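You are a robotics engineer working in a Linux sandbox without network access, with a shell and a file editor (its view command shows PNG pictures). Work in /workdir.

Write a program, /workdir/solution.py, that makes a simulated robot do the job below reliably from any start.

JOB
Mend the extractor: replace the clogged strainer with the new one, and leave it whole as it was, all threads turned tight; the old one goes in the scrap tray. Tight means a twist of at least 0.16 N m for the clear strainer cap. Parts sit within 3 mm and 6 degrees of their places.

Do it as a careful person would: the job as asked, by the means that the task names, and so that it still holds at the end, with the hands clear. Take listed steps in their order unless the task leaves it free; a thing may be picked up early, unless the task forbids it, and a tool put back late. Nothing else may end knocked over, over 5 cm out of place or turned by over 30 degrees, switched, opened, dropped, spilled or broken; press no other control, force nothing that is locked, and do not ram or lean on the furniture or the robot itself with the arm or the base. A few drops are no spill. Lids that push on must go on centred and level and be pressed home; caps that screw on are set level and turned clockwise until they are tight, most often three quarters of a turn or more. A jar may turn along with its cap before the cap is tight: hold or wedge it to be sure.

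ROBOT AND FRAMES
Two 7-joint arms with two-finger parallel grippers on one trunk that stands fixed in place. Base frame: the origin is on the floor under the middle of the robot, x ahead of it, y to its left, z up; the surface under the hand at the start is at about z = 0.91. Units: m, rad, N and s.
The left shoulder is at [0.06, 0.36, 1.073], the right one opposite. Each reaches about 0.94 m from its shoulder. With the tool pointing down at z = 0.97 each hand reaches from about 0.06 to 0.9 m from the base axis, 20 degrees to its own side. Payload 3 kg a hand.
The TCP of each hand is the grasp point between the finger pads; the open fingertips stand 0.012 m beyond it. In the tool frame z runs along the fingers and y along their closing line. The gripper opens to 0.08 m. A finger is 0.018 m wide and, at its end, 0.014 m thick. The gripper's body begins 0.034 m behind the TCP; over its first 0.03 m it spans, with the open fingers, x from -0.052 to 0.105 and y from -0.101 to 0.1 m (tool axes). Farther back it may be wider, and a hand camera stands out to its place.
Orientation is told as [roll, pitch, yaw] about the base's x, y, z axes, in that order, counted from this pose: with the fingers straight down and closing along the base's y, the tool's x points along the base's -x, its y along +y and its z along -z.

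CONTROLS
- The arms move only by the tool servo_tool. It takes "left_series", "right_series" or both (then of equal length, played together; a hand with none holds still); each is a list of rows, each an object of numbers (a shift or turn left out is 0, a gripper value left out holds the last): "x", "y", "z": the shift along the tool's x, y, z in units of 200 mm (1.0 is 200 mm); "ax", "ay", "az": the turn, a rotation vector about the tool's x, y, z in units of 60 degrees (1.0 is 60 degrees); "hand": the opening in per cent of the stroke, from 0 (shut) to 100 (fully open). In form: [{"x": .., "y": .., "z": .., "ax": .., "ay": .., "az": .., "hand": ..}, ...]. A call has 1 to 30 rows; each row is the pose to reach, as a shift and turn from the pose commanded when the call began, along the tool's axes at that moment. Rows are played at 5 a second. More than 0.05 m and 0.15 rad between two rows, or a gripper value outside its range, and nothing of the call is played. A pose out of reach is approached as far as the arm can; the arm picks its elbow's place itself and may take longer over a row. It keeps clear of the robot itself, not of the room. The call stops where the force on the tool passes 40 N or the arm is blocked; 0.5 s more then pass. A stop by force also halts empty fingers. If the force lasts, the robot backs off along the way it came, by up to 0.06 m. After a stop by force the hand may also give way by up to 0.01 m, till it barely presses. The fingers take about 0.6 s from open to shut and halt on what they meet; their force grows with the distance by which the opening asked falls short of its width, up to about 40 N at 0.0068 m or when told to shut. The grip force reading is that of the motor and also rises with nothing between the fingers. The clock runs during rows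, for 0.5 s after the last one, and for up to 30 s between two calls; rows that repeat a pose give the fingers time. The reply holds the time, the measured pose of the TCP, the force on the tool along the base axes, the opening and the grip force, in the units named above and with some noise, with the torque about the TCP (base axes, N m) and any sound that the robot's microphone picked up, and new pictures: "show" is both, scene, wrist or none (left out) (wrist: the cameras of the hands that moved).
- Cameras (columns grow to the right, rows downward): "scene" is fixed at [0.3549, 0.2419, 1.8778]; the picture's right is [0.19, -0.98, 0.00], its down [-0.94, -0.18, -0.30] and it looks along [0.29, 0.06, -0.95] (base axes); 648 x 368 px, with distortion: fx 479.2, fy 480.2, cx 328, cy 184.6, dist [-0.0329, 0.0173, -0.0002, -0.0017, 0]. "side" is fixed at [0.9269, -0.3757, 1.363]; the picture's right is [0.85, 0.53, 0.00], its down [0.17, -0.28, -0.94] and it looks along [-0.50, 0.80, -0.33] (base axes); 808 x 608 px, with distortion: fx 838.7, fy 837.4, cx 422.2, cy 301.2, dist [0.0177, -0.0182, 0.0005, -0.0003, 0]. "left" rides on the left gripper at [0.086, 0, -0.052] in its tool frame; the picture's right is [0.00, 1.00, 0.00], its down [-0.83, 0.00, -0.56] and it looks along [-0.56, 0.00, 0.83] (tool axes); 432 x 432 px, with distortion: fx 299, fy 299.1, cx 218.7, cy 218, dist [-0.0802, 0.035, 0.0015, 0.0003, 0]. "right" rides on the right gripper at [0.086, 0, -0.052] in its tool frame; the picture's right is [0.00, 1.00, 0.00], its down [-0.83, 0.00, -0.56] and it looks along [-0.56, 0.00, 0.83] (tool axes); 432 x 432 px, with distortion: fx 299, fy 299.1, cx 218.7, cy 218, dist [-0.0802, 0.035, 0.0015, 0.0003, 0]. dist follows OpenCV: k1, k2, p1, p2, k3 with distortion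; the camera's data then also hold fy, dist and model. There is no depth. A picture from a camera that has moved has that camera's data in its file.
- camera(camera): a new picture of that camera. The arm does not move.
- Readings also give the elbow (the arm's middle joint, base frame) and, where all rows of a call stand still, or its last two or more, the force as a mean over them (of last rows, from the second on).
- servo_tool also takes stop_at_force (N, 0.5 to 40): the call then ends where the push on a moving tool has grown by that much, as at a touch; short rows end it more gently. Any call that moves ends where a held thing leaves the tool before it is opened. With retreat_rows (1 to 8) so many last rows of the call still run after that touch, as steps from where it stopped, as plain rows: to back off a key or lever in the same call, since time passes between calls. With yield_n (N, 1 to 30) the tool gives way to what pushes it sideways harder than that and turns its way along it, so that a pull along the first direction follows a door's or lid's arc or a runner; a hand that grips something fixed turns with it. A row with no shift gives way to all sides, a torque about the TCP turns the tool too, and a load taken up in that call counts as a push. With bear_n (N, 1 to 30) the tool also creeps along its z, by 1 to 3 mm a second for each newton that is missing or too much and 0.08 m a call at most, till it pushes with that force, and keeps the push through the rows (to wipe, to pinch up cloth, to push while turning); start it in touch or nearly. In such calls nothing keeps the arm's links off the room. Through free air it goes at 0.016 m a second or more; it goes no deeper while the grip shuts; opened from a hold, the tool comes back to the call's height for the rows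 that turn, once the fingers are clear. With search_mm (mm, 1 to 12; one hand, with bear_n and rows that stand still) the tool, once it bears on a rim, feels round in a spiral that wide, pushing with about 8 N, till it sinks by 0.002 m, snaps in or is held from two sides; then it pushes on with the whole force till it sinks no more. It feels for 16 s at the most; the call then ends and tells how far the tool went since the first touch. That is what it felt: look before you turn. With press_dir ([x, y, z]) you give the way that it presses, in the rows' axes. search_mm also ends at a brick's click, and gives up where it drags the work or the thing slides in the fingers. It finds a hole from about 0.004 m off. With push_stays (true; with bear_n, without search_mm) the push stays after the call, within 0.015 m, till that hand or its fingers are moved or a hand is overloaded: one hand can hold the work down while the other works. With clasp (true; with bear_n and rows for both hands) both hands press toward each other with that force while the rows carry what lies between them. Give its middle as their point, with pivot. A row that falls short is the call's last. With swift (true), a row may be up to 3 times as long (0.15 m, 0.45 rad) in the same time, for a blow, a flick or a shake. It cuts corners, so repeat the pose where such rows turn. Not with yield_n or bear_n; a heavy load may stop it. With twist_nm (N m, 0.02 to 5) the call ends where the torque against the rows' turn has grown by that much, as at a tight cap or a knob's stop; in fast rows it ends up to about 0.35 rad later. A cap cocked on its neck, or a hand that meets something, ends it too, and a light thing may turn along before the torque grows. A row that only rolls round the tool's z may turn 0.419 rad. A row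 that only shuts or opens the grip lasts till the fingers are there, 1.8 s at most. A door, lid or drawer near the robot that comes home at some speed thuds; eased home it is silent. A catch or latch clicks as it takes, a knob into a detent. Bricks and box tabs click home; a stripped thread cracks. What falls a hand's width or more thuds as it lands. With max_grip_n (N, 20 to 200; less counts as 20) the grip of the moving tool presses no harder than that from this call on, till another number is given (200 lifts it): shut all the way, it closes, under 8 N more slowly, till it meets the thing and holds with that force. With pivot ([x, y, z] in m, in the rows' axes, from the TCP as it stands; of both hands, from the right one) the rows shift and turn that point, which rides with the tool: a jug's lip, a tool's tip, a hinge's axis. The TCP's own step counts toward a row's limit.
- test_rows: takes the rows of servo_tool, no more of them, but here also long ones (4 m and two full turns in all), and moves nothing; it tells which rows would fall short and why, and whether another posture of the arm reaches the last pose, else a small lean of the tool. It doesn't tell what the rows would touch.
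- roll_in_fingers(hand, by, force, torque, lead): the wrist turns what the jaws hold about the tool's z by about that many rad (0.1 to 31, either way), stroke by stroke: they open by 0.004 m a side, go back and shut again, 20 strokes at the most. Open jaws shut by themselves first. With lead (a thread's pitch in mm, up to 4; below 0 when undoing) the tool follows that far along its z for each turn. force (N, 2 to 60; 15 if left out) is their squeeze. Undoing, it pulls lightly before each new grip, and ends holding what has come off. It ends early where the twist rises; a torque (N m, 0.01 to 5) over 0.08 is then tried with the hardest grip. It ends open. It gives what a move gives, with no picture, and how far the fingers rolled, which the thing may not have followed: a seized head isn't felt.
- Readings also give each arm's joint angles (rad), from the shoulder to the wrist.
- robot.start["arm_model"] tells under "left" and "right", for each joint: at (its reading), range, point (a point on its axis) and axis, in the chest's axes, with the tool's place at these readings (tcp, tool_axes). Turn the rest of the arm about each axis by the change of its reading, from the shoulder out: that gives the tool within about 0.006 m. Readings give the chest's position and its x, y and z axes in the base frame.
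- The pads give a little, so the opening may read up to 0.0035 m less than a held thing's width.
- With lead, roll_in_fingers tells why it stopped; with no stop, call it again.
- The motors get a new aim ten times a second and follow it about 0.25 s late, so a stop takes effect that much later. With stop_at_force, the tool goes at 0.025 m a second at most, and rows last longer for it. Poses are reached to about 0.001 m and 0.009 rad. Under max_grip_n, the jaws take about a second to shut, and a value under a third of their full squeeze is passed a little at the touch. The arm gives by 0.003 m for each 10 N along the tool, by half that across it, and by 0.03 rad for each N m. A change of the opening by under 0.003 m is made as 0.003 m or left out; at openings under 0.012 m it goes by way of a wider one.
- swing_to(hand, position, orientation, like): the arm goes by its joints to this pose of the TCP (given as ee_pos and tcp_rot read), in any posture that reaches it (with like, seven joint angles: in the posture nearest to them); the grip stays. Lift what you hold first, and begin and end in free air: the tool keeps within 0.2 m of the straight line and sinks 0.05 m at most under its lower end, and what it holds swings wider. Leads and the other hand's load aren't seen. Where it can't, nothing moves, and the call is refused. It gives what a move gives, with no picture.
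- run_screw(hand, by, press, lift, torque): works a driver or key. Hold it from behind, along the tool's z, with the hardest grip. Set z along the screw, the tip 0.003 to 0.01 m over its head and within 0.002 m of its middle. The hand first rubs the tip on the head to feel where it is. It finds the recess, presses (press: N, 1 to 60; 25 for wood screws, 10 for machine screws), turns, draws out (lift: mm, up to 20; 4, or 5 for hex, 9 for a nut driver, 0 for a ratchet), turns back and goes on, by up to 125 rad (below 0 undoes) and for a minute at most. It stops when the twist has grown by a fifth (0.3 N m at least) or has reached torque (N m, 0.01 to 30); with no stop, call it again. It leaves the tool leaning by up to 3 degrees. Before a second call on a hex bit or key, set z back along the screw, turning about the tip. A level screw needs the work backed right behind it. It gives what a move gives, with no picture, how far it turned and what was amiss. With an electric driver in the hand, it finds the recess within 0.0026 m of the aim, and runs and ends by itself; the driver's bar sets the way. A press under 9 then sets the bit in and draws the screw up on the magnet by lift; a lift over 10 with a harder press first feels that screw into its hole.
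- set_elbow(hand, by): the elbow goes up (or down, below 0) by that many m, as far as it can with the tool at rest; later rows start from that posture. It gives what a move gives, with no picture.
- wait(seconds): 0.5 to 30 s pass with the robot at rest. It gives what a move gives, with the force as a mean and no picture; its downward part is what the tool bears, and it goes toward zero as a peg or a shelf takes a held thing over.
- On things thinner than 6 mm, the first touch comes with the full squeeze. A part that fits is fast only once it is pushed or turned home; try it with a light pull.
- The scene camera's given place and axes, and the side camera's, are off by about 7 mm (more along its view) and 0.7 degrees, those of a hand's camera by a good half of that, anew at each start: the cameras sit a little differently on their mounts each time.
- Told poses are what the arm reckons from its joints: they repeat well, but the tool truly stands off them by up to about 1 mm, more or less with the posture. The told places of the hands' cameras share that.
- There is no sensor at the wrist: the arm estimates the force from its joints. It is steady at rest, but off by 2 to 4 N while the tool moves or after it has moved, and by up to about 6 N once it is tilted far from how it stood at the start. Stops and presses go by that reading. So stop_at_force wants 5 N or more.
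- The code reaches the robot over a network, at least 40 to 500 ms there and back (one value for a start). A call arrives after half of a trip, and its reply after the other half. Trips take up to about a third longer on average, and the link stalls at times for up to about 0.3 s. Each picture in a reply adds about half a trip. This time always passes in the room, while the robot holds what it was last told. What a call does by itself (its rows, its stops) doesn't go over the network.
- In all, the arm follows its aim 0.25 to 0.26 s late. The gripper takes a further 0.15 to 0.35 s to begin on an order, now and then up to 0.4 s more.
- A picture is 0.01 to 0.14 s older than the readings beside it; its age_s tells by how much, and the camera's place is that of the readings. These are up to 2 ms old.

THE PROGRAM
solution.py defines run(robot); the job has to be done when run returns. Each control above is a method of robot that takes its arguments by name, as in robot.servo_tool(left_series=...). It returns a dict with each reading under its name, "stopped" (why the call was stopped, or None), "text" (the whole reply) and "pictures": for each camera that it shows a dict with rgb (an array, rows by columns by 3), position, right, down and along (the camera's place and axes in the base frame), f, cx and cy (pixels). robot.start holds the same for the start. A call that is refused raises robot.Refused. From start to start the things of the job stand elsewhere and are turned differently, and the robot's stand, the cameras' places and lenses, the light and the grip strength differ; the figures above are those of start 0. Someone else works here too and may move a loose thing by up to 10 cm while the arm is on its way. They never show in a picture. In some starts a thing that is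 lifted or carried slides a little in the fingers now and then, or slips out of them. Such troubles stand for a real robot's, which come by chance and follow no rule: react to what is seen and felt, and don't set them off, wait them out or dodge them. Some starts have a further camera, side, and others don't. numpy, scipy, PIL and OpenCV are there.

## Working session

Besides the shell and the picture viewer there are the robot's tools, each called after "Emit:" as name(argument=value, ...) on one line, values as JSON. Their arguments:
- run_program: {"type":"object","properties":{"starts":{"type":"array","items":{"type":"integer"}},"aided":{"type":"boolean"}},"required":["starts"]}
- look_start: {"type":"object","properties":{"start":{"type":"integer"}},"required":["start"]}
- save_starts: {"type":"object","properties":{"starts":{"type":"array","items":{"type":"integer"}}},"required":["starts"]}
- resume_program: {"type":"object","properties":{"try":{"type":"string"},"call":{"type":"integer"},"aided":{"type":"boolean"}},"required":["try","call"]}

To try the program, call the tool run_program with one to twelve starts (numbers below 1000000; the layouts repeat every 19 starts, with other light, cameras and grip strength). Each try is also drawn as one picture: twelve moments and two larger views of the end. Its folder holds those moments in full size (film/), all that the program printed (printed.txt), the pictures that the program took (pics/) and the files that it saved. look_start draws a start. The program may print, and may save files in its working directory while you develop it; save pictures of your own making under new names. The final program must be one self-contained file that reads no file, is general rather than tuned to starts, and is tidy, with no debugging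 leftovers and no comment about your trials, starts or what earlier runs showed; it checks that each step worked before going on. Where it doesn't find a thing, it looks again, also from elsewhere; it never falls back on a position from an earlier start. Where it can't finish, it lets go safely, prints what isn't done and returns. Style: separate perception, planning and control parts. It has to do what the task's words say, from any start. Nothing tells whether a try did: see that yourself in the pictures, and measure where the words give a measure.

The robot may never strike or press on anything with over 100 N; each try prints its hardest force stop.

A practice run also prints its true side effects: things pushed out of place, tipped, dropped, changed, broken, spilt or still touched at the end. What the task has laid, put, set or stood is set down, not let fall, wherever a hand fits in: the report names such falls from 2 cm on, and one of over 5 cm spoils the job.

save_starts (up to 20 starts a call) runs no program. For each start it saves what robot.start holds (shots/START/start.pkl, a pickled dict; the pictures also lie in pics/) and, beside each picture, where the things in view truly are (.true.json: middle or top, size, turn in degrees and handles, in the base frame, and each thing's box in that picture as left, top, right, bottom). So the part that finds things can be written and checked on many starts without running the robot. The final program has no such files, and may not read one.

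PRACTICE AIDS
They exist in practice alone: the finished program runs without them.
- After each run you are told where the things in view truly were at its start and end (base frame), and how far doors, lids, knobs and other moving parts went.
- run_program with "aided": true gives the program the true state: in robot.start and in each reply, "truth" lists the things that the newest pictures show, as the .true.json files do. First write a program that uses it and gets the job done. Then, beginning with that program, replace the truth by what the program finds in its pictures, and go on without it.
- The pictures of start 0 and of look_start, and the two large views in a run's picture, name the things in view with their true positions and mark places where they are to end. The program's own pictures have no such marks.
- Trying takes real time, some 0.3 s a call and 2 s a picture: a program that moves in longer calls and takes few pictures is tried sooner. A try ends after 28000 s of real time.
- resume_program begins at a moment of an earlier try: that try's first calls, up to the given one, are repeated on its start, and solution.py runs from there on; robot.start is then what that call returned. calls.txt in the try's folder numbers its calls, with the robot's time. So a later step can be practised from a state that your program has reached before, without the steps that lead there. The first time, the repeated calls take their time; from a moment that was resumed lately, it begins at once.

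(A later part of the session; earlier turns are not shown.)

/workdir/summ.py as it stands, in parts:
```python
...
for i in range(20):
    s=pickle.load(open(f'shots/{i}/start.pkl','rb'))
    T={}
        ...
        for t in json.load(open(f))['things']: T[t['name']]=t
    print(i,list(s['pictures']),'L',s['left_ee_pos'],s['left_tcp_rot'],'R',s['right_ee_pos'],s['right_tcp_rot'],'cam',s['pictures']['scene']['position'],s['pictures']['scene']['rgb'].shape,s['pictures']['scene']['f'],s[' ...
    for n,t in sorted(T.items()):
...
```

View /workdir/v/scene0.png

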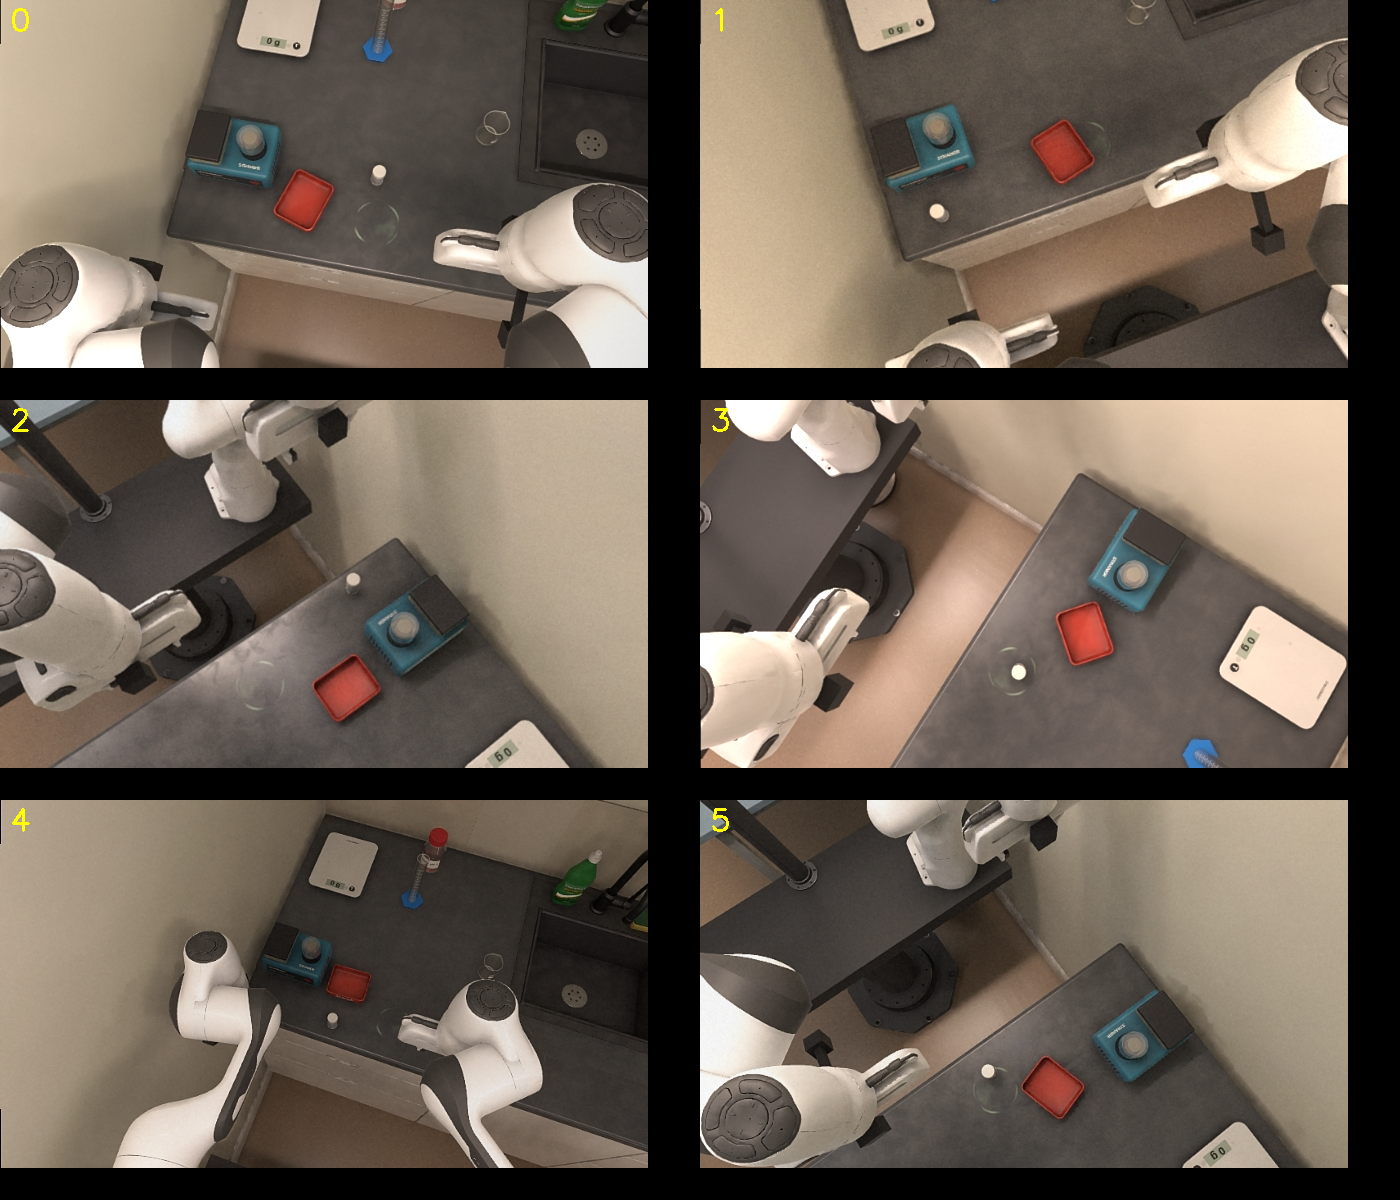

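View /workdir/v/scene1.png

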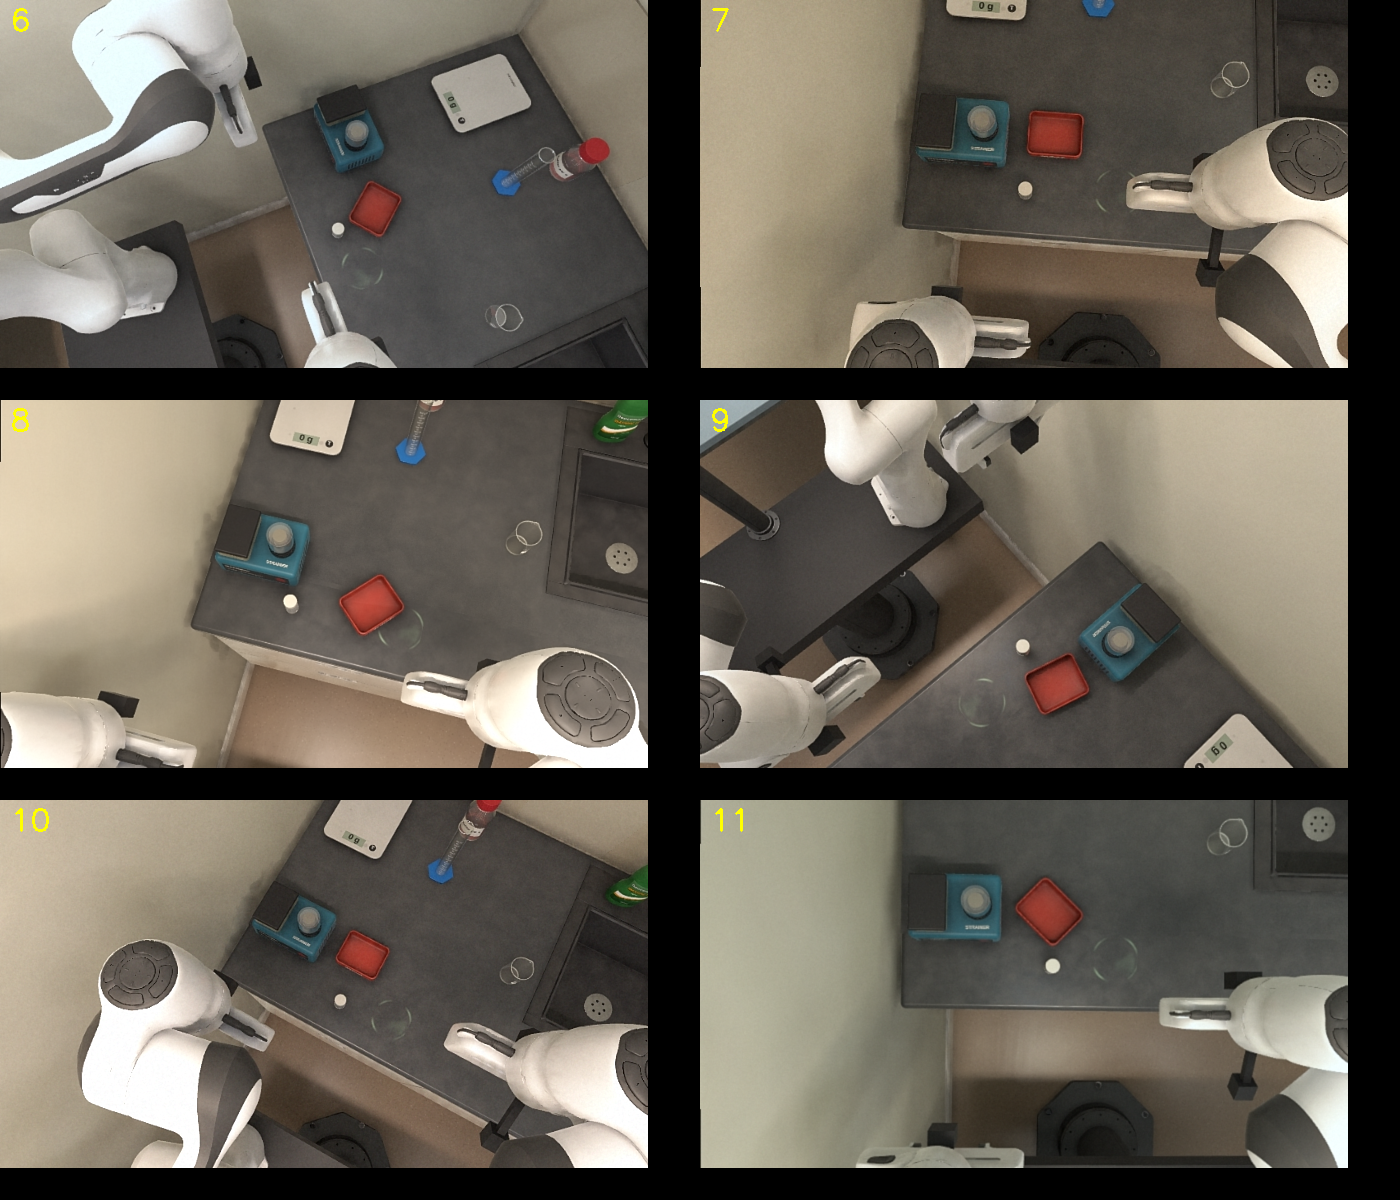

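View /workdir/v/scene2.png

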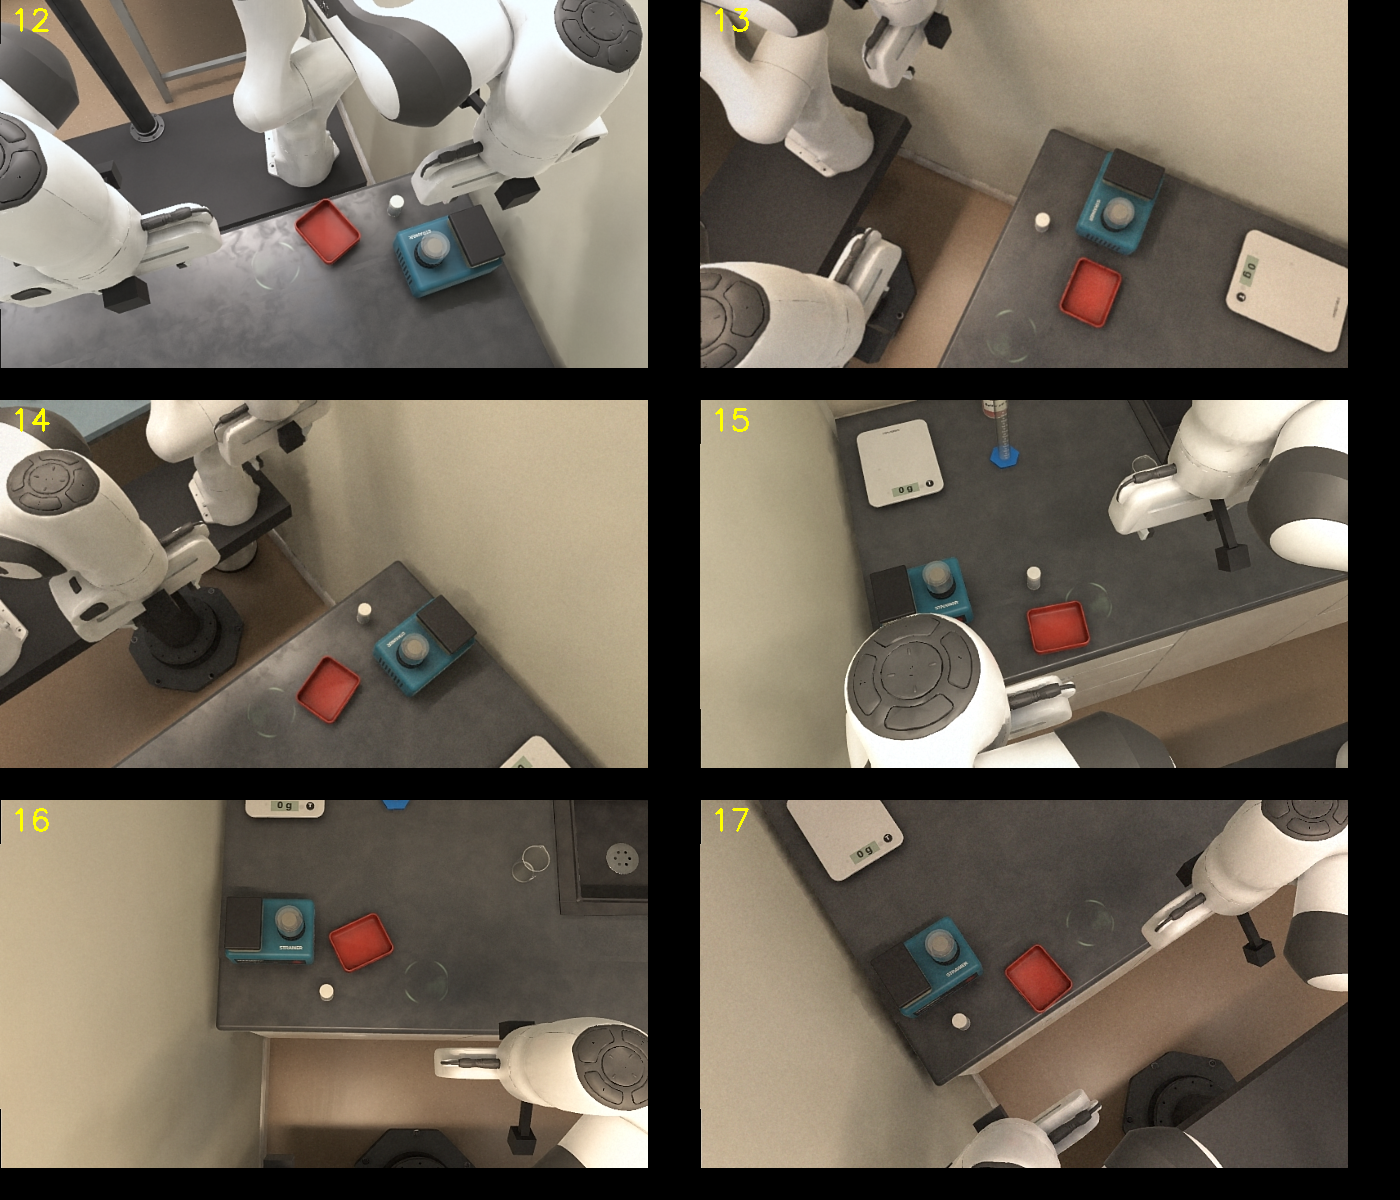

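```bash
cd /workdir; cat > mont2.py <<'E'
import cv2,numpy as np,pickle,json
ims=[]
for i in range(20):
    s=pickle.load(open(f'shots/{i}/start.pkl','rb'))
    im=s['pictures']['side']['rgb'][:,:,::-1].copy()
    T={t['name']:t for t in json.load(open(f'shots/{i}/pics/000_side.true.json'))['things']}
    print(i,s['pictures']['side']['position'],im.shape,s['pictures']['side']['f'])
    if 'clear strainer cap' not in T: continue
    b=T['clear strainer cap']['box']; cx,cy=(b[0]+b[2])//2,(b[1]+b[3])//2+20
    p=cv2.copyMakeBorder(im,100,100,100,100,0)
    c=cv2.resize(p[cy+20:cy+180,cx+20:cx+180],None,fx=2.2,fy=2.2,interpolation=cv2.INTER_CUBIC)
    cv2.putText(c,str(i),(10,30),0,1,(0,255,255),2); ims.append(c)
while len(ims)%4: ims.append(ims[0]*0)
cv2.imwrite('v/side.png',np.vstack([np.hstack(ims[k:k+4]) for k in range(0,min(16,len(ims)),4)]))
ims=[]
for i in range(12):
    s=pickle.load(open(f'shots/{i}/start.pkl','rb'))
    ims.append(s['pictures']['left']['rgb'][:,:,::-1].copy())
cv2.imwrite('v/left.png',np.vstack([np.hstack(ims[k:k+4]) for k in range(0,12,4)]))
E
python3 mont2.py
```

```text
0 [ 0.9269 -0.3757  1.363 ] (608, 808, 3) 838.7
1 [ 0.7771 -0.4291  1.2909] (608, 808, 3) 781.7
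2 [ 0.413  -0.5122  1.3038] (608, 808, 3) 838.7
3 [ 0.5067 -0.5107  1.3345] (608, 808, 3) 838.7
4 [ 0.8194 -0.4676  1.2951] (608, 808, 3) 838.7
5 [ 1.119  -0.7282  1.3993] (608, 808, 3) 838.7
6 [ 1.0819 -0.6079  1.5365] (608, 808, 3) 838.7
7 [ 0.9689 -0.2866  1.2937] (608, 808, 3) 776.8
8 [ 0.8768 -0.7801  1.4069] (608, 808, 3) 838.7
9 [ 0.9307 -0.8     1.2905] (608, 808, 3) 838.7
10 [ 1.0011 -0.6974  1.4048] (608, 808, 3) 838.7
11 [ 0.9809 -0.3883  1.2783] (608, 808, 3) 816.5
12 [ 0.7326 -0.3039  1.2838] (608, 808, 3) 838.7
13 [ 0.8159 -0.7907  1.3575] (608, 808, 3) 838.7
14 [ 0.848  -0.3934  1.351 ] (608, 808, 3) 794.4
15 [ 0.996  -0.275   1.2599] (608, 808, 3) 829.1
16 [ 0.7794 -0.774   1.4667] (608, 808, 3) 838.7
17 [ 0.7982 -0.445   1.259 ] (608, 808, 3) 838.7
18 [ 0.4551 -0.4763  1.3684] (608, 808, 3) 838.7
19 [ 0.957  -0.3943  1.2735] (608, 808, 3) 838.7
```

View /workdir/v/side.png

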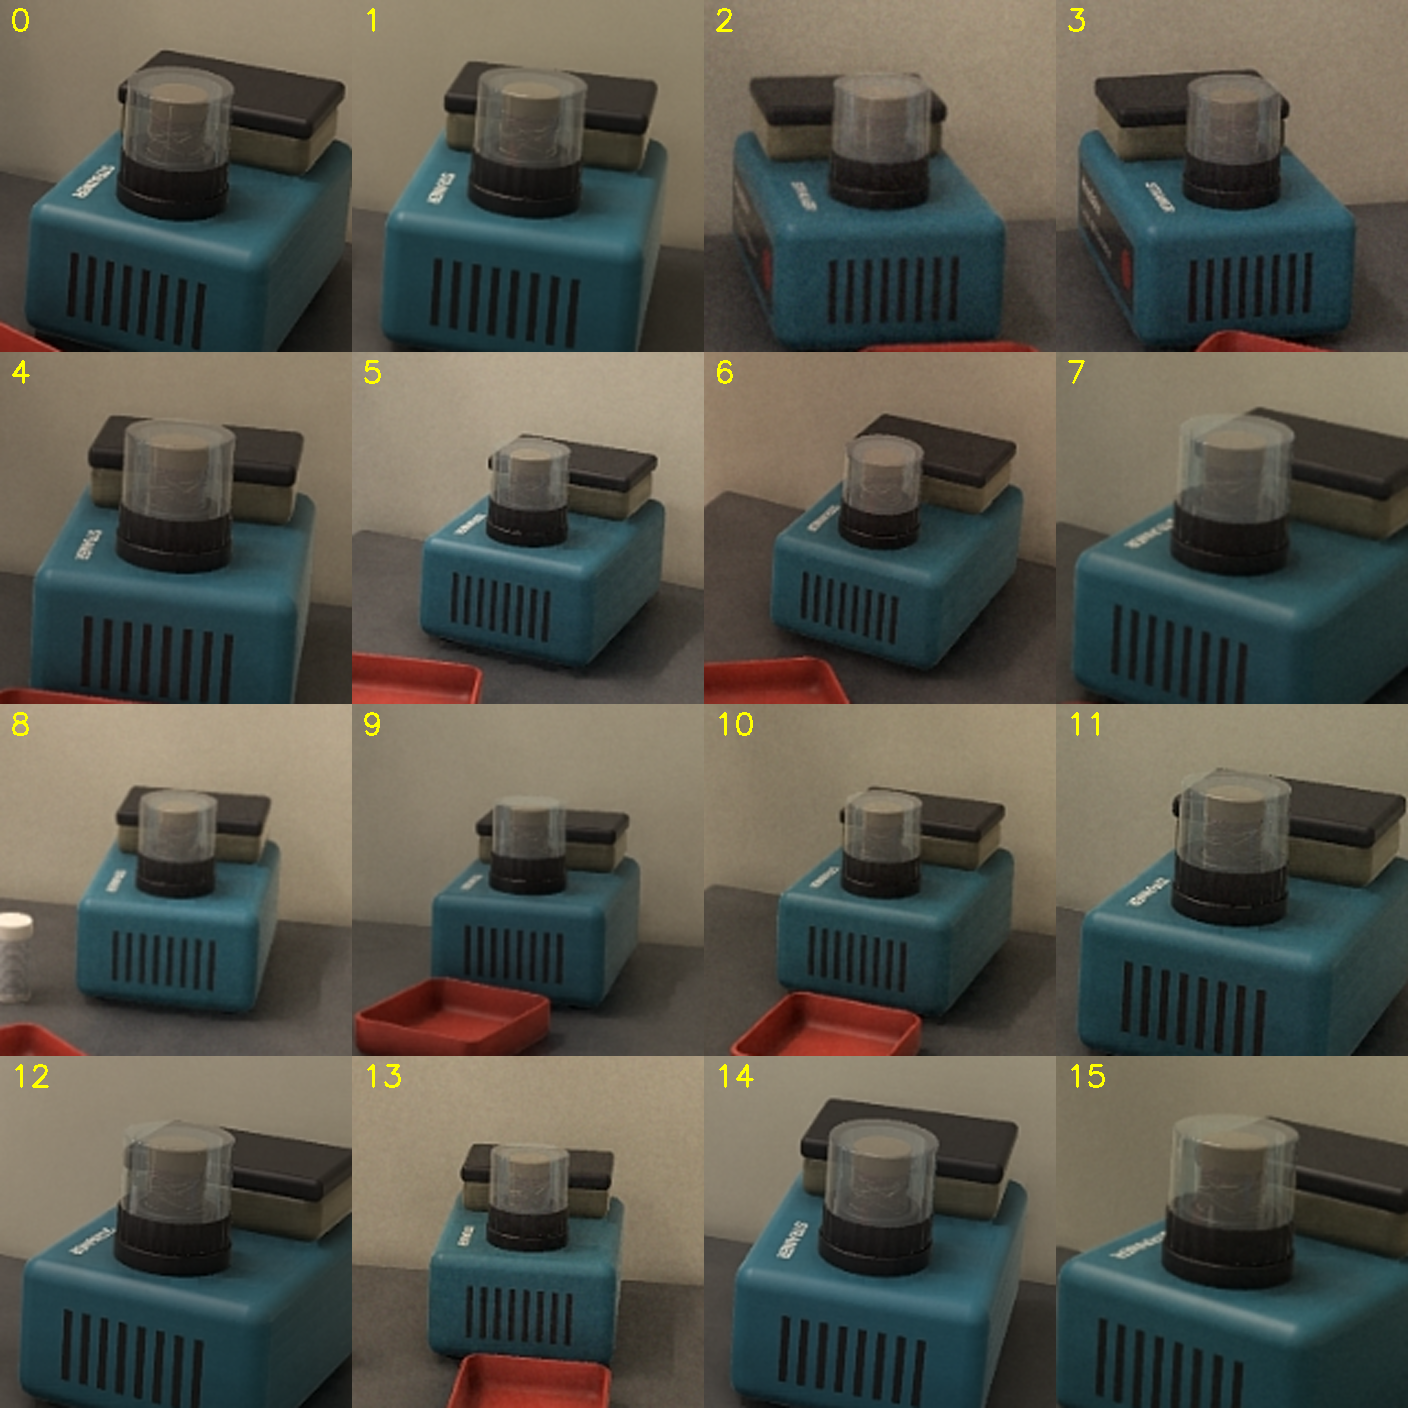

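View /workdir/v/left.png

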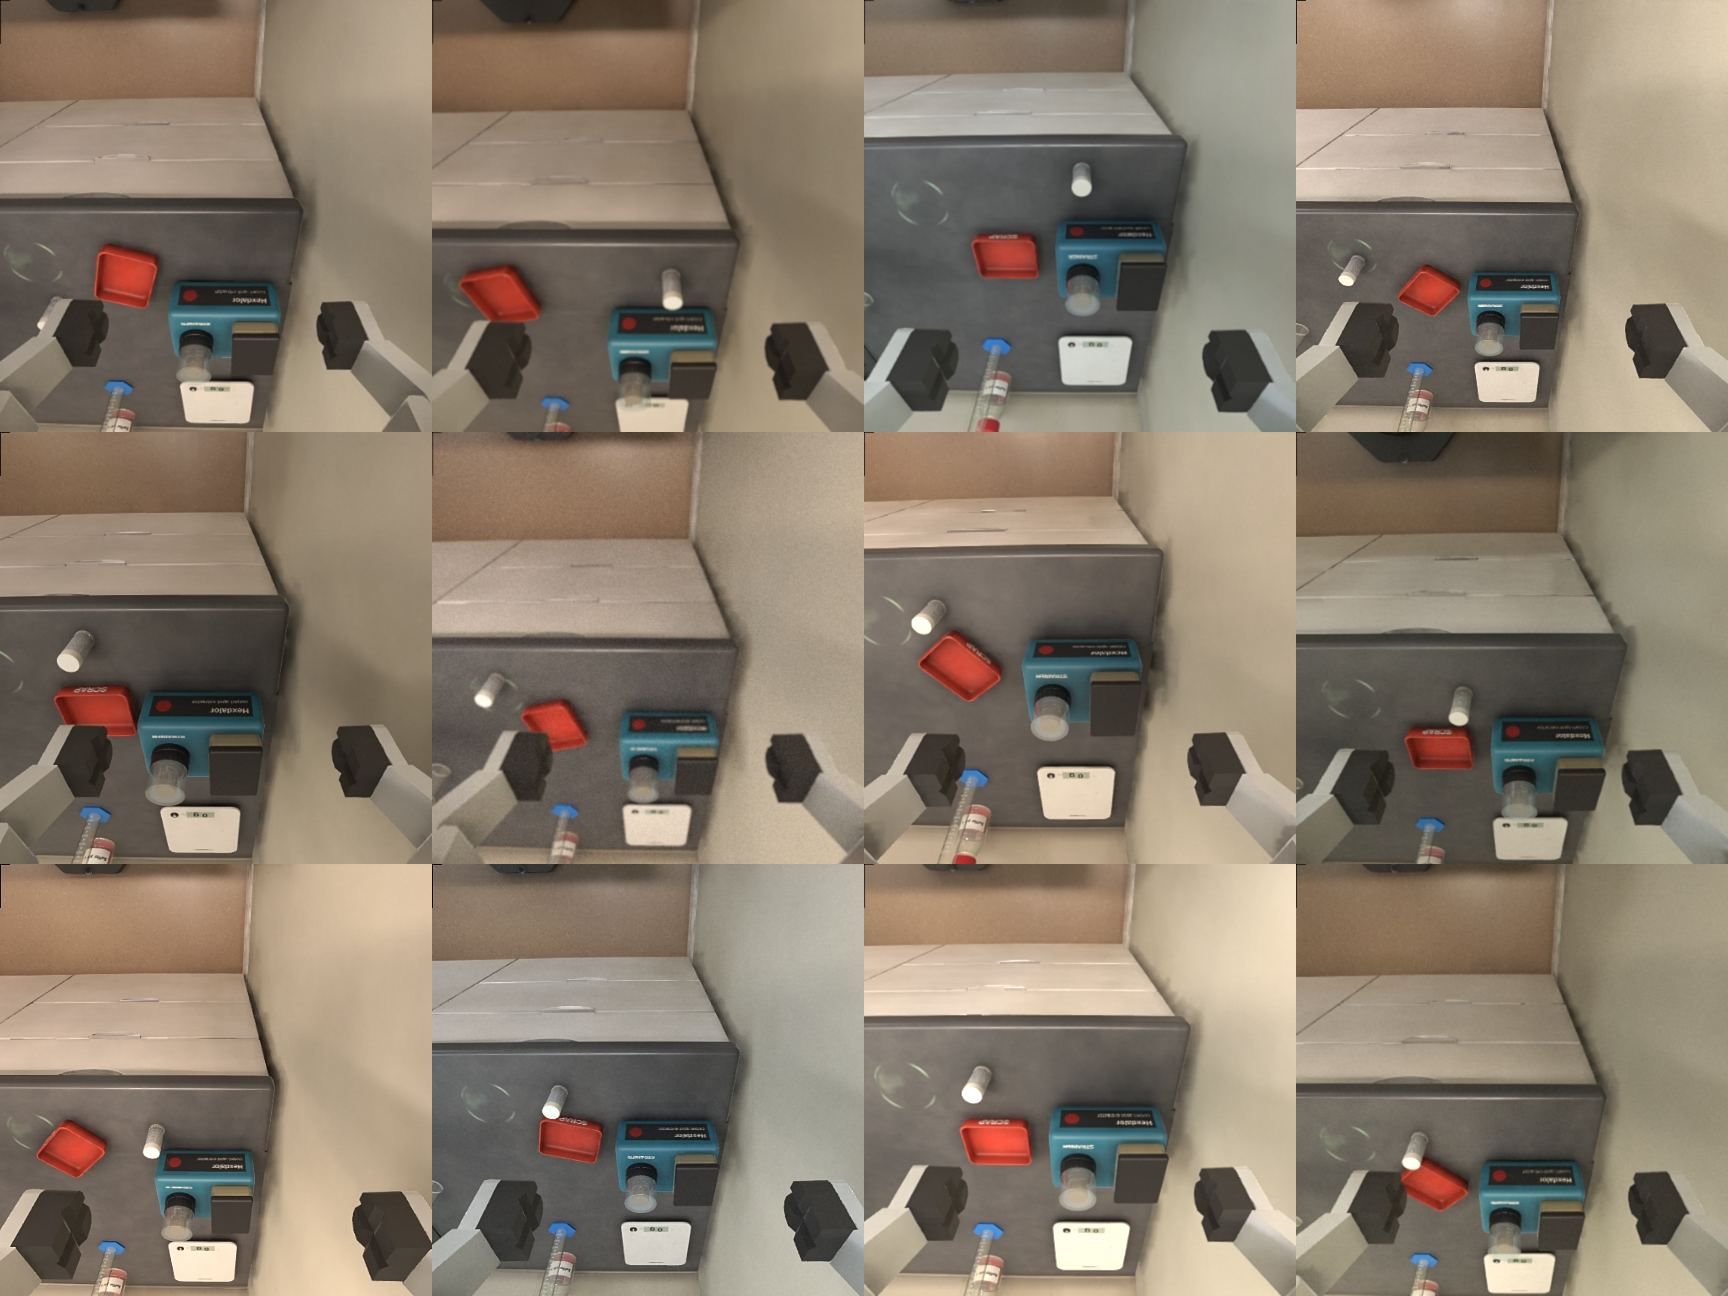

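```bash
cd /workdir; mkdir -p dev; cat > dev/base.py <<'E'
import numpy as np, cv2, pickle
from scipy.spatial.transform import Rotation as Rot
np.set_printoptions(precision=4,suppress=True,linewidth=200)
R0=np.diag([-1.,1,-1])
def rot(yaw=0,pitch=0,roll=0): return Rot.from_euler('xyz',[roll,pitch,yaw]).as_matrix()@R0
class Arm:
    def __init__(s,robot,side):
        s.r=robot; s.side=side; s.last=robot.start; s.truth={}; s.note(robot.start)
    def note(s,rep):
        s.last=rep
        tr=rep.get('truth') or []
        if isinstance(tr,dict): tr=tr.get('things',[])
        for t in tr: s.truth[t['name']]=t
        return rep
    def g(s,k): return np.array(s.last[s.side+'_'+k])
    @property
    def p(s): return s.g('ee_pos')
    @property
    def R(s):
        r=s.g('tcp_rot'); return rot(r[2],r[1],r[0])
    def log(s,tag=''):
        print(tag,'t',s.last['clock'],'p',s.p,'rot',s.g('tcp_rot'),'F',s.g('contact_force'),'T',s.g('ft_torque'),'w',s.g('gripper_width'),'g',s.g('grasp_force'),'stop',s.last['stopped'])
    def extra(s):
        keys=('clock','left_','right_','chest')
        t=[l for l in s.last['text'].split('\n') if not l.startswith(keys)]
        if t: print('   TEXT',t)
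    def servo(s,rows,**k):
        return s.note(s.r.servo_tool(**{s.side+'_series':rows},**k))
    def rel(s,d=(0,0,0),rv=(0,0,0),hand=None,step=0.04,turn=0.14,n=None,hold=0,**k):
        d=np.array(d,float); rv=np.array(rv,float)
        n=n or int(max(1,np.ceil(np.linalg.norm(d)/step),np.ceil(np.linalg.norm(rv)/turn)))
        rows=[]
        for i in list(range(1,n+1))+[n]*hold:
            a=d*i/n/0.2; b=rv*i/n/np.radians(60)
            row=dict(x=a[0],y=a[1],z=a[2],ax=b[0],ay=b[1],az=b[2])
            if hand is not None: row['hand']=hand/0.08*100
            rows.append({k_:float(v) for k_,v in row.items()})
        return s.servo(rows,**k)
    def go(s,p,R=None,fix=1,**k):
        R=s.R if R is None else R
        for i in range(fix+1):
            d=s.R.T@(np.array(p)-s.p); rv=Rot.from_matrix(s.R.T@R).as_rotvec()
            if i and np.linalg.norm(d)<0.0003 and np.linalg.norm(rv)<0.004: break
            s.rel(d,rv,**k)
            if s.last['stopped']: break
        return s.last
    def grip(s,w,**k): return s.rel(hand=w,hold=2,**k)
    def pic(s,c=None): return s.note(s.r.camera(camera=c or s.side))['pictures'][c or s.side]
E
cat > dev/e1.py <<'E'
def run(robot):
    L=Arm(robot,'left'); Rr=Arm(robot,'right')
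    print(robot.start['truth'])
    cap=np.array(L.truth['clear strainer cap']['centre'])
    Rr.go([0.4,-0.25,1.25],fix=0); Rr.log('right')
    L.note(Rr.last)
    for dp,yaw in (([-0.05,-0.05,0.2],0),([0,0,0.12],0),([0,0,0.12],0.8),([0,0,0.12],-0.8),([0,0,0.06],0)):
        L.go(cap+dp,rot(yaw)); L.log('view'); L.pic(); print(L.g('joint angles'),L.g('elbow'))
    print(L.last.keys())
    L.go(cap+[0,0,0.012],rot(0.0),step=0.02); L.log('down'); L.pic()
    L.grip(0); L.log('grip'); L.extra(); L.pic()
    for i in range(14):
        L.rel(rv=[0,0,-0.1],hold=2); L.log('turn%d'%i); L.extra()
        print({k:(v.get('centre'),v['yaw']) for k,v in L.truth.items() if 'cap' in k or 'extr' in k})
    L.pic(); L.pic('side')
    print({k:(v.get('centre'),v['yaw']) for k,v in L.truth.items() if 'cap' in k or 'extr' in k})
    print(L.g('joint angles'))
E
cat dev/base.py dev/e1.py > solution.py
```

```text
(no output)
```

Emit:
run_program(starts=[0], aided=true)

```text
start 0: the program crashed; ended at 6 s after 4 calls; force stops 0; side effects: none; picture: runs/002_start0/film.png
truly, at the start (base frame, m): strainer middle [0.685, 0.184, 0.938], turned 168.0 degrees; clear strainer cap middle [0.68, 0.442, 1.02], turned -90.0 degrees; clogged strainer middle [0.68, 0.442, 1.013], turned -90.0 degrees; scrap top [0.607, 0.327, 0.914], turned 162.0 degrees; extractor middle [0.68, 0.485, 0.964], turned -90.0 degrees; scrap tray middle [0.607, 0.327, 0.922], turned 162.0 degrees
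truly, at the end (base frame, m): strainer middle [0.685, 0.184, 0.938], turned 168.0 degrees; clear strainer cap middle [0.68, 0.442, 1.02], turned -90.0 degrees; clogged strainer middle [0.68, 0.442, 1.013], turned -90.0 degrees; scrap top [0.607, 0.327, 0.914], turned 162.0 degrees; extractor middle [0.68, 0.485, 0.964], turned -90.0 degrees; scrap tray middle [0.607, 0.327, 0.922], turned 162.0 degrees; kitchen scale tare button middle [0.964, 0.415, 0.929], slid to -0.0 (shut 0.0, open 0.002)
truly, parts that move: kitchen scale tare button slides from 0 (shut) to 2 (open) mm: -0 at the start, -0 to -0 on the way, -0 at the end
[{'name': 'strainer', 'centre': [0.685, 0.184, 0.938], 'size': [0.027, 0.027, 0.056], 'yaw': 168.0, 'tilt': 0, 'foot_top_z': [0.91, 0.966]}, {'name': 'clear strainer cap', 'centre': [0.68, 0.442, 1.02], 'size': [0.05, 0.05, 0.05], 'yaw': -90.0, 'tilt': 0, 'foot_top_z': [0.995, 1.045]}, {'name': 'clogged strainer', 'centre': [0.68, 0.442, 1.013], 'size': [0.027, 0.027, 0.056], 'yaw': -90.0, 'tilt': 0, 'foot_top_z': [0.985, 1.041]}, {'name': 'scrap', 'top': [0.607, 0.327, 0.914], 'size': [0.104, 0.084], 'yaw': 162.0}, {'name': 'extractor', 'centre': [0.68, 0.485, 0.964], 'size': [0.17, 0.12, 0.108], 'yaw': -90.0, 'tilt': 0, 'foot_top_z': [0.91, 1.018]}, {'name': 'scrap tray', 'centre': [0.607, 0.327, 0.922], 'size': [0.11, 0.09, 0.025], 'yaw': 162.0, 'tilt': 0, 'foot_top_z': [0.91, 0.935]}]
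right t 2.1 p [ 0.4002 -0.2497  1.2492] rot [0.003 0.    0.002] F [0.  0.1 0.5] T [ 0.11  0.11 -0.02] w 0.08 g 0.1 stop None
view t 5.4 p [0.6294 0.3917 1.22  ] rot [0. 0. 0.] F [ 0.1 -2.  -0.1] T [0.12 0.11 0.11] w 0.08 g 0.1 stop None
Traceback (most recent call last):
  File "solution.py", line 56, in run
    L.go(cap+dp,rot(yaw)); L.log('view'); L.pic(); print(L.g('joint angles'),L.g('elbow'))
                                                         ~~~^^^^^^^^^^^^^^^^
  File "solution.py", line 15, in g
    def g(s,k): return np.array(s.last[s.side+'_'+k])
                                ~~~~~~^^^^^^^^^^^^^^
KeyError: 'left_joint angles'
```

```bash
cd /workdir; sed -i 's/        s.last=rep$/        s.last={**s.last,**rep}/' dev/base.py; cat dev/base.py dev/e1.py > solution.py; ls runs/002_start0 runs/002_start0/pics; cat runs/002_start0/calls.txt | cut -c1-300
```

```text
runs/002_start0:
calls.txt
film
film.png
pics
printed.txt
solution.py

runs/002_start0/pics:
000_left.json
000_left.png
000_right.json
000_right.png
000_scene.json
000_scene.png
000_side.json
000_side.png
005_left.json
005_left.png
1 2.1 s servo_tool
2 4.4 s servo_tool
3 5.4 s servo_tool
4 5.6 s camera
```

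Emit:
run_program(starts=[0], aided=true)

```text
start 0: the program ran to its end; ended at 44 s after 37 calls; force stops 0; side effects: ex cap is still touched; picture: runs/003_start0/film.png
truly, at the start (base frame, m): strainer middle [0.685, 0.184, 0.938], turned 168.0 degrees; clear strainer cap middle [0.68, 0.442, 1.02], turned -90.0 degrees; clogged strainer middle [0.68, 0.442, 1.013], turned -90.0 degrees; scrap top [0.607, 0.327, 0.914], turned 162.0 degrees; extractor middle [0.68, 0.485, 0.964], turned -90.0 degrees; scrap tray middle [0.607, 0.327, 0.922], turned 162.0 degrees
truly, at the end (base frame, m): strainer middle [0.685, 0.184, 0.938], turned 168.0 degrees; clear strainer cap middle [0.68, 0.442, 1.021], turned -10.0 degrees; clogged strainer middle [0.68, 0.442, 1.013], turned -90.0 degrees; scrap top [0.607, 0.327, 0.914], turned 162.0 degrees; extractor middle [0.68, 0.485, 0.964], turned -90.0 degrees; scrap tray middle [0.607, 0.327, 0.922], turned 162.0 degrees; kitchen scale tare button middle [0.964, 0.415, 0.929], slid to -0.0 (shut 0.0, open 0.002); top wide drawer middle [0.722, 0.275, 0.752], slid to 0.0 (shut 0.0, open 0.42); medium measuring cylinder middle [1.0, 0.23, 1.01], turned -90.0 degrees; kitchen scale middle [1.05, 0.47, 0.919], turned -90.0 degrees
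truly, parts that move: kitchen scale tare button slides from 0 (shut) to 2 (open) mm: -0 at the start, -0 to -0 on the way, -0 at the end; top wide drawer slides from 0 (shut) to 420 (open) mm: 0 at the start, 0 to 0 on the way, 0 at the end
  0.  ] w 0.0499 g 40.3 stop None
   TEXT ["left joints allow a turn about the tool's z of: [4.363, -1.571]"]
{'clear strainer cap': ([0.68, 0.442, 1.021], -50.0), 'extractor': ([0.68, 0.485, 0.964], -90.0)}
turn7 t 34.9 p [0.6801 0.442  1.0321] rot [ 0.007 -0.004  0.803] F [ 0.2 -2.1  2.2] T [0.07 0.   0.1 ] w 0.0499 g 40.2 stop None
   TEXT ["left joints allow a turn about the tool's z of: [4.363, -1.396]"]
{'clear strainer cap': ([0.68, 0.442, 1.021], -44.0), 'extractor': ([0.68, 0.485, 0.964], -90.0)}
turn8 t 36.2 p [0.68   0.442  1.0322] rot [ 0.007 -0.005  0.904] F [-1.   0.5  4. ] T [ 0.   -0.06  0.13] w 0.0499 g 39.6 stop None
   TEXT ["left joints allow a turn about the tool's z of: [4.538, -1.396]"]
{'clear strainer cap': ([0.68, 0.442, 1.021], -39.0), 'extractor': ([0.68, 0.485, 0.964], -90.0)}
turn9 t 37.6 p [0.68   0.442  1.0322] rot [ 0.005 -0.007  1.002] F [-1.1 -0.3  5. ] T [-0.25 -0.1   0.11] w 0.0499 g 40.1 stop None
   TEXT ["left joints allow a turn about the tool's z of: [4.538, -1.222]"]
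{'clear strainer cap': ([0.68, 0.442, 1.021], -33.0), 'extractor': ([0.68, 0.485, 0.964], -90.0)}
turn10 t 38.9 p [0.68   0.4421 1.0323] rot [ 0.005 -0.005  1.101] F [-0.3  0.3  4.7] T [-0.16  0.02 -0.03] w 0.0499 g 40.3 stop None
   TEXT ["left joints allow a turn about the tool's z of: [4.712, -1.222]"]
{'clear strainer cap': ([0.68, 0.442, 1.021], -27.0), 'extractor': ([0.68, 0.485, 0.964], -90.0)}
turn11 t 40.3 p [0.68   0.4421 1.0323] rot [ 0.005 -0.007  1.203] F [-1.4  0.7  2.9] T [-0.14 -0.19  0.01] w 0.0499 g 40.5 stop None
   TEXT ["left joints allow a turn about the tool's z of: [4.887, -1.047]"]
{'clear strainer cap': ([0.68, 0.442, 1.021], -21.0), 'extractor': ([0.68, 0.485, 0.964], -90.0)}
turn12 t 41.6 p [0.68   0.4421 1.0324] rot [ 0.003 -0.007  1.298] F [-1.1 -2.   4.9] T [-0.09  0.12 -0.01] w 0.0499 g 40.3 stop None
   TEXT ["left joints allow a turn about the tool's z of: [4.887, -0.873]"]
{'clear strainer cap': ([0.68, 0.442, 1.021], -16.0), 'extractor': ([0.68, 0.485, 0.964], -90.0)}
turn13 t 43.0 p [0.6799 0.4421 1.0325] rot [ 0.004 -0.007  1.403] F [ 0.2 -0.2  4.6] T [-0.12  0.29  0.14] w 0.0499 g 39.7 stop None
   TEXT ["left joints allow a turn about the tool's z of: [5.061, -0.873]"]
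{'clear strainer cap': ([0.68, 0.442, 1.021], -10.0), 'extractor': ([0.68, 0.485, 0.964], -90.0)}
{'clear strainer cap': ([0.68, 0.442, 1.021], -10.0), 'extractor': ([0.68, 0.485, 0.964], -90.0)}
[ 0.     0.269 -0.141  1.819  0.033  1.059  1.25 ]
```

```bash
cd /workdir; grep -v TEXT runs/003_start0/printed.txt | grep -v "^{" | cut -c1-400| sed -n 2,26p; ls runs/003_start0/pics | grep png; cat > mt.py <<'E'
import sys,cv2,numpy as np
# usage: mt.py out cols scale files...
out,cols,sc=sys.argv[1],int(sys.argv[2]),float(sys.argv[3])
ims=[]
for f in sys.argv[4:]:
    im=cv2.imread(f); im=cv2.resize(im,None,fx=sc,fy=sc,interpolation=cv2.INTER_CUBIC if sc>1 else cv2.INTER_AREA)
    cv2.putText(im,'/'.join(f.split('/')[-3::2])[-28:],(5,16),0,0.5,(0,255,255),1); ims.append(im)
h=max(i.shape[0] for i in ims); w=max(i.shape[1] for i in ims)
ims=[cv2.copyMakeBorder(i,0,h-i.shape[0],0,w-i.shape[1],0) for i in ims]
while len(ims)%cols: ims.append(ims[0]*0)
cv2.imwrite(out,np.vstack([np.hstack(ims[k:k+cols]) for k in range(0,len(ims),cols)]))
E
python3 mt.py v/a.png 3 1.2 $(ls runs/003_start0/pics/*left.png | sed -n '2,7p')
```

```text
right t 2.1 p [ 0.4    -0.2497  1.2493] rot [0.003 0.    0.   ] F [ 0.1 -0.2  0.8] T [0.16 0.11 0.  ] w 0.08 g 0.1 stop None
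view t 5.5 p [0.6298 0.392  1.2208] rot [0.    0.002 0.   ] F [-2.1 -1.5  0.2] T [ 0.03 -0.17  0.03] w 0.08 g 0.1 stop None
[-0.112  0.031  0.056  1.644 -0.002  1.468 -0.056] [0.152  0.3661 1.3859]
view t 8.1 p [0.6797 0.4424 1.1393] rot [0. 0. 0.] F [-0.7 -2.   1. ] T [ 0.09 -0.15  0.21] w 0.08 g 0.0 stop None
[-0.15   0.204  0.019  1.627 -0.003  1.311 -0.129] [0.204 0.38  1.366]
view t 11.2 p [0.6799 0.4416 1.1401] rot [ 0.    -0.002  0.799] F [-0.5 -2.2  1.2] T [0.17 0.01 0.2 ] w 0.08 g 0.2 stop None
[-0.094  0.204 -0.04   1.625  0.007  1.311  0.665] [0.2039 0.377  1.3659]
view t 15.7 p [0.6802 0.4427 1.1393] rot [-0.002  0.    -0.8  ] F [-0.7 -0.7  2.8] T [-0.12  0.04  0.09] w 0.08 g 0.0 stop None
[-0.195  0.208  0.07   1.623 -0.014  1.312 -0.922] [0.2041 0.383  1.3649]
view t 19.1 p [0.6806 0.4418 1.0804] rot [ 0.    -0.005 -0.002] F [-0.5 -0.1  1. ] T [-0.03  0.03  0.04] w 0.08 g 0.0 stop None
[-0.138  0.227  0.007  1.749 -0.002  1.161 -0.133] [0.21   0.3801 1.362 ]
dict_keys(['stopped', 'text', 'clock', 'left_ee_pos', 'left_tcp_rot', 'left_contact_force', 'left_ft_torque', 'left_gripper_width', 'left_grasp_force', 'left_joint angles', 'left_elbow', 'right_ee_pos', 'right_tcp_rot', 'right_contact_force', 'right_ft_torque', 'right_gripper_width', 'right_grasp_force', 'right_joint angles', 'right_elbow', 'chest position', 'chest axes', 'truth', 'pictures', 'arm
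down t 21.6 p [0.6801 0.4419 1.0317] rot [ 0.009 -0.002 -0.002] F [-3.6  0.3  1.3] T [-0.16 -0.4  -0.04] w 0.08 g 0.1 stop None
grip t 23.9 p [0.6801 0.4419 1.0316] rot [ 0.009 -0.002  0.005] F [-1.5  0.9  2. ] T [-0.16 -0.14  0.09] w 0.0499 g 40.5 stop None
turn0 t 25.6 p [0.6801 0.4419 1.0317] rot [ 0.009 -0.002  0.091] F [-0.2  1.7  0.5] T [-0.29  0.06 -0.25] w 0.0499 g 40.2 stop None
turn1 t 26.9 p [0.6801 0.4419 1.0317] rot [ 0.009 -0.002  0.199] F [1.3 1.4 0.6] T [-0.26  0.14 -0.07] w 0.0499 g 39.9 stop None
turn2 t 28.2 p [0.6801 0.442  1.0318] rot [ 0.008 -0.002  0.299] F [ 1.  -1.4  3.1] T [ 0.    0.09 -0.02] w 0.0499 g 39.9 stop None
turn3 t 29.6 p [0.6801 0.442  1.0318] rot [ 0.007 -0.002  0.401] F [-0.7 -2.4  1.7] T [ 0.17 -0.13  0.14] w 0.0499 g 39.5 stop None
turn4 t 30.9 p [0.6801 0.442  1.0319] rot [ 0.007 -0.002  0.501] F [-0.3 -2.4  1.6] T [ 0.22  0.02 -0.03] w 0.0499 g 40.6 stop None
turn5 t 32.3 p [0.6801 0.442  1.032 ] rot [ 0.007 -0.002  0.604] F [-1.  -0.8  1.7] T [ 0.02 -0.13  0.08] w 0.0499 g 40.0 stop None
turn6 t 33.6 p [0.6801 0.442  1.032 ] rot [ 0.007 -0.004  0.705] F [-1.5 -1.   1.9] T [ 0.05 -0.08  0.  ] w 0.0499 g 40.3 stop None
turn7 t 34.9 p [0.6801 0.442  1.0321] rot [ 0.007 -0.004  0.803] F [ 0.2 -2.1  2.2] T [0.07 0.   0.1 ] w 0.0499 g 40.2 stop None
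turn8 t 36.2 p [0.68   0.442  1.0322] rot [ 0.007 -0.005  0.904] F [-1.   0.5  4. ] T [ 0.   -0.06  0.13] w 0.0499 g 39.6 stop None
turn9 t 37.6 p [0.68   0.442  1.0322] rot [ 0.005 -0.007  1.002] F [-1.1 -0.3  5. ] T [-0.25 -0.1   0.11] w 0.0499 g 40.1 stop None
turn10 t 38.9 p [0.68   0.4421 1.0323] rot [ 0.005 -0.005  1.101] F [-0.3  0.3  4.7] T [-0.16  0.02 -0.03] w 0.0499 g 40.3 stop None
000_left.png
000_right.png
000_scene.png
000_side.png
005_left.png
008_left.png
012_left.png
015_left.png
019_left.png
022_left.png
025_left.png
043_left.png
044_side.png
```

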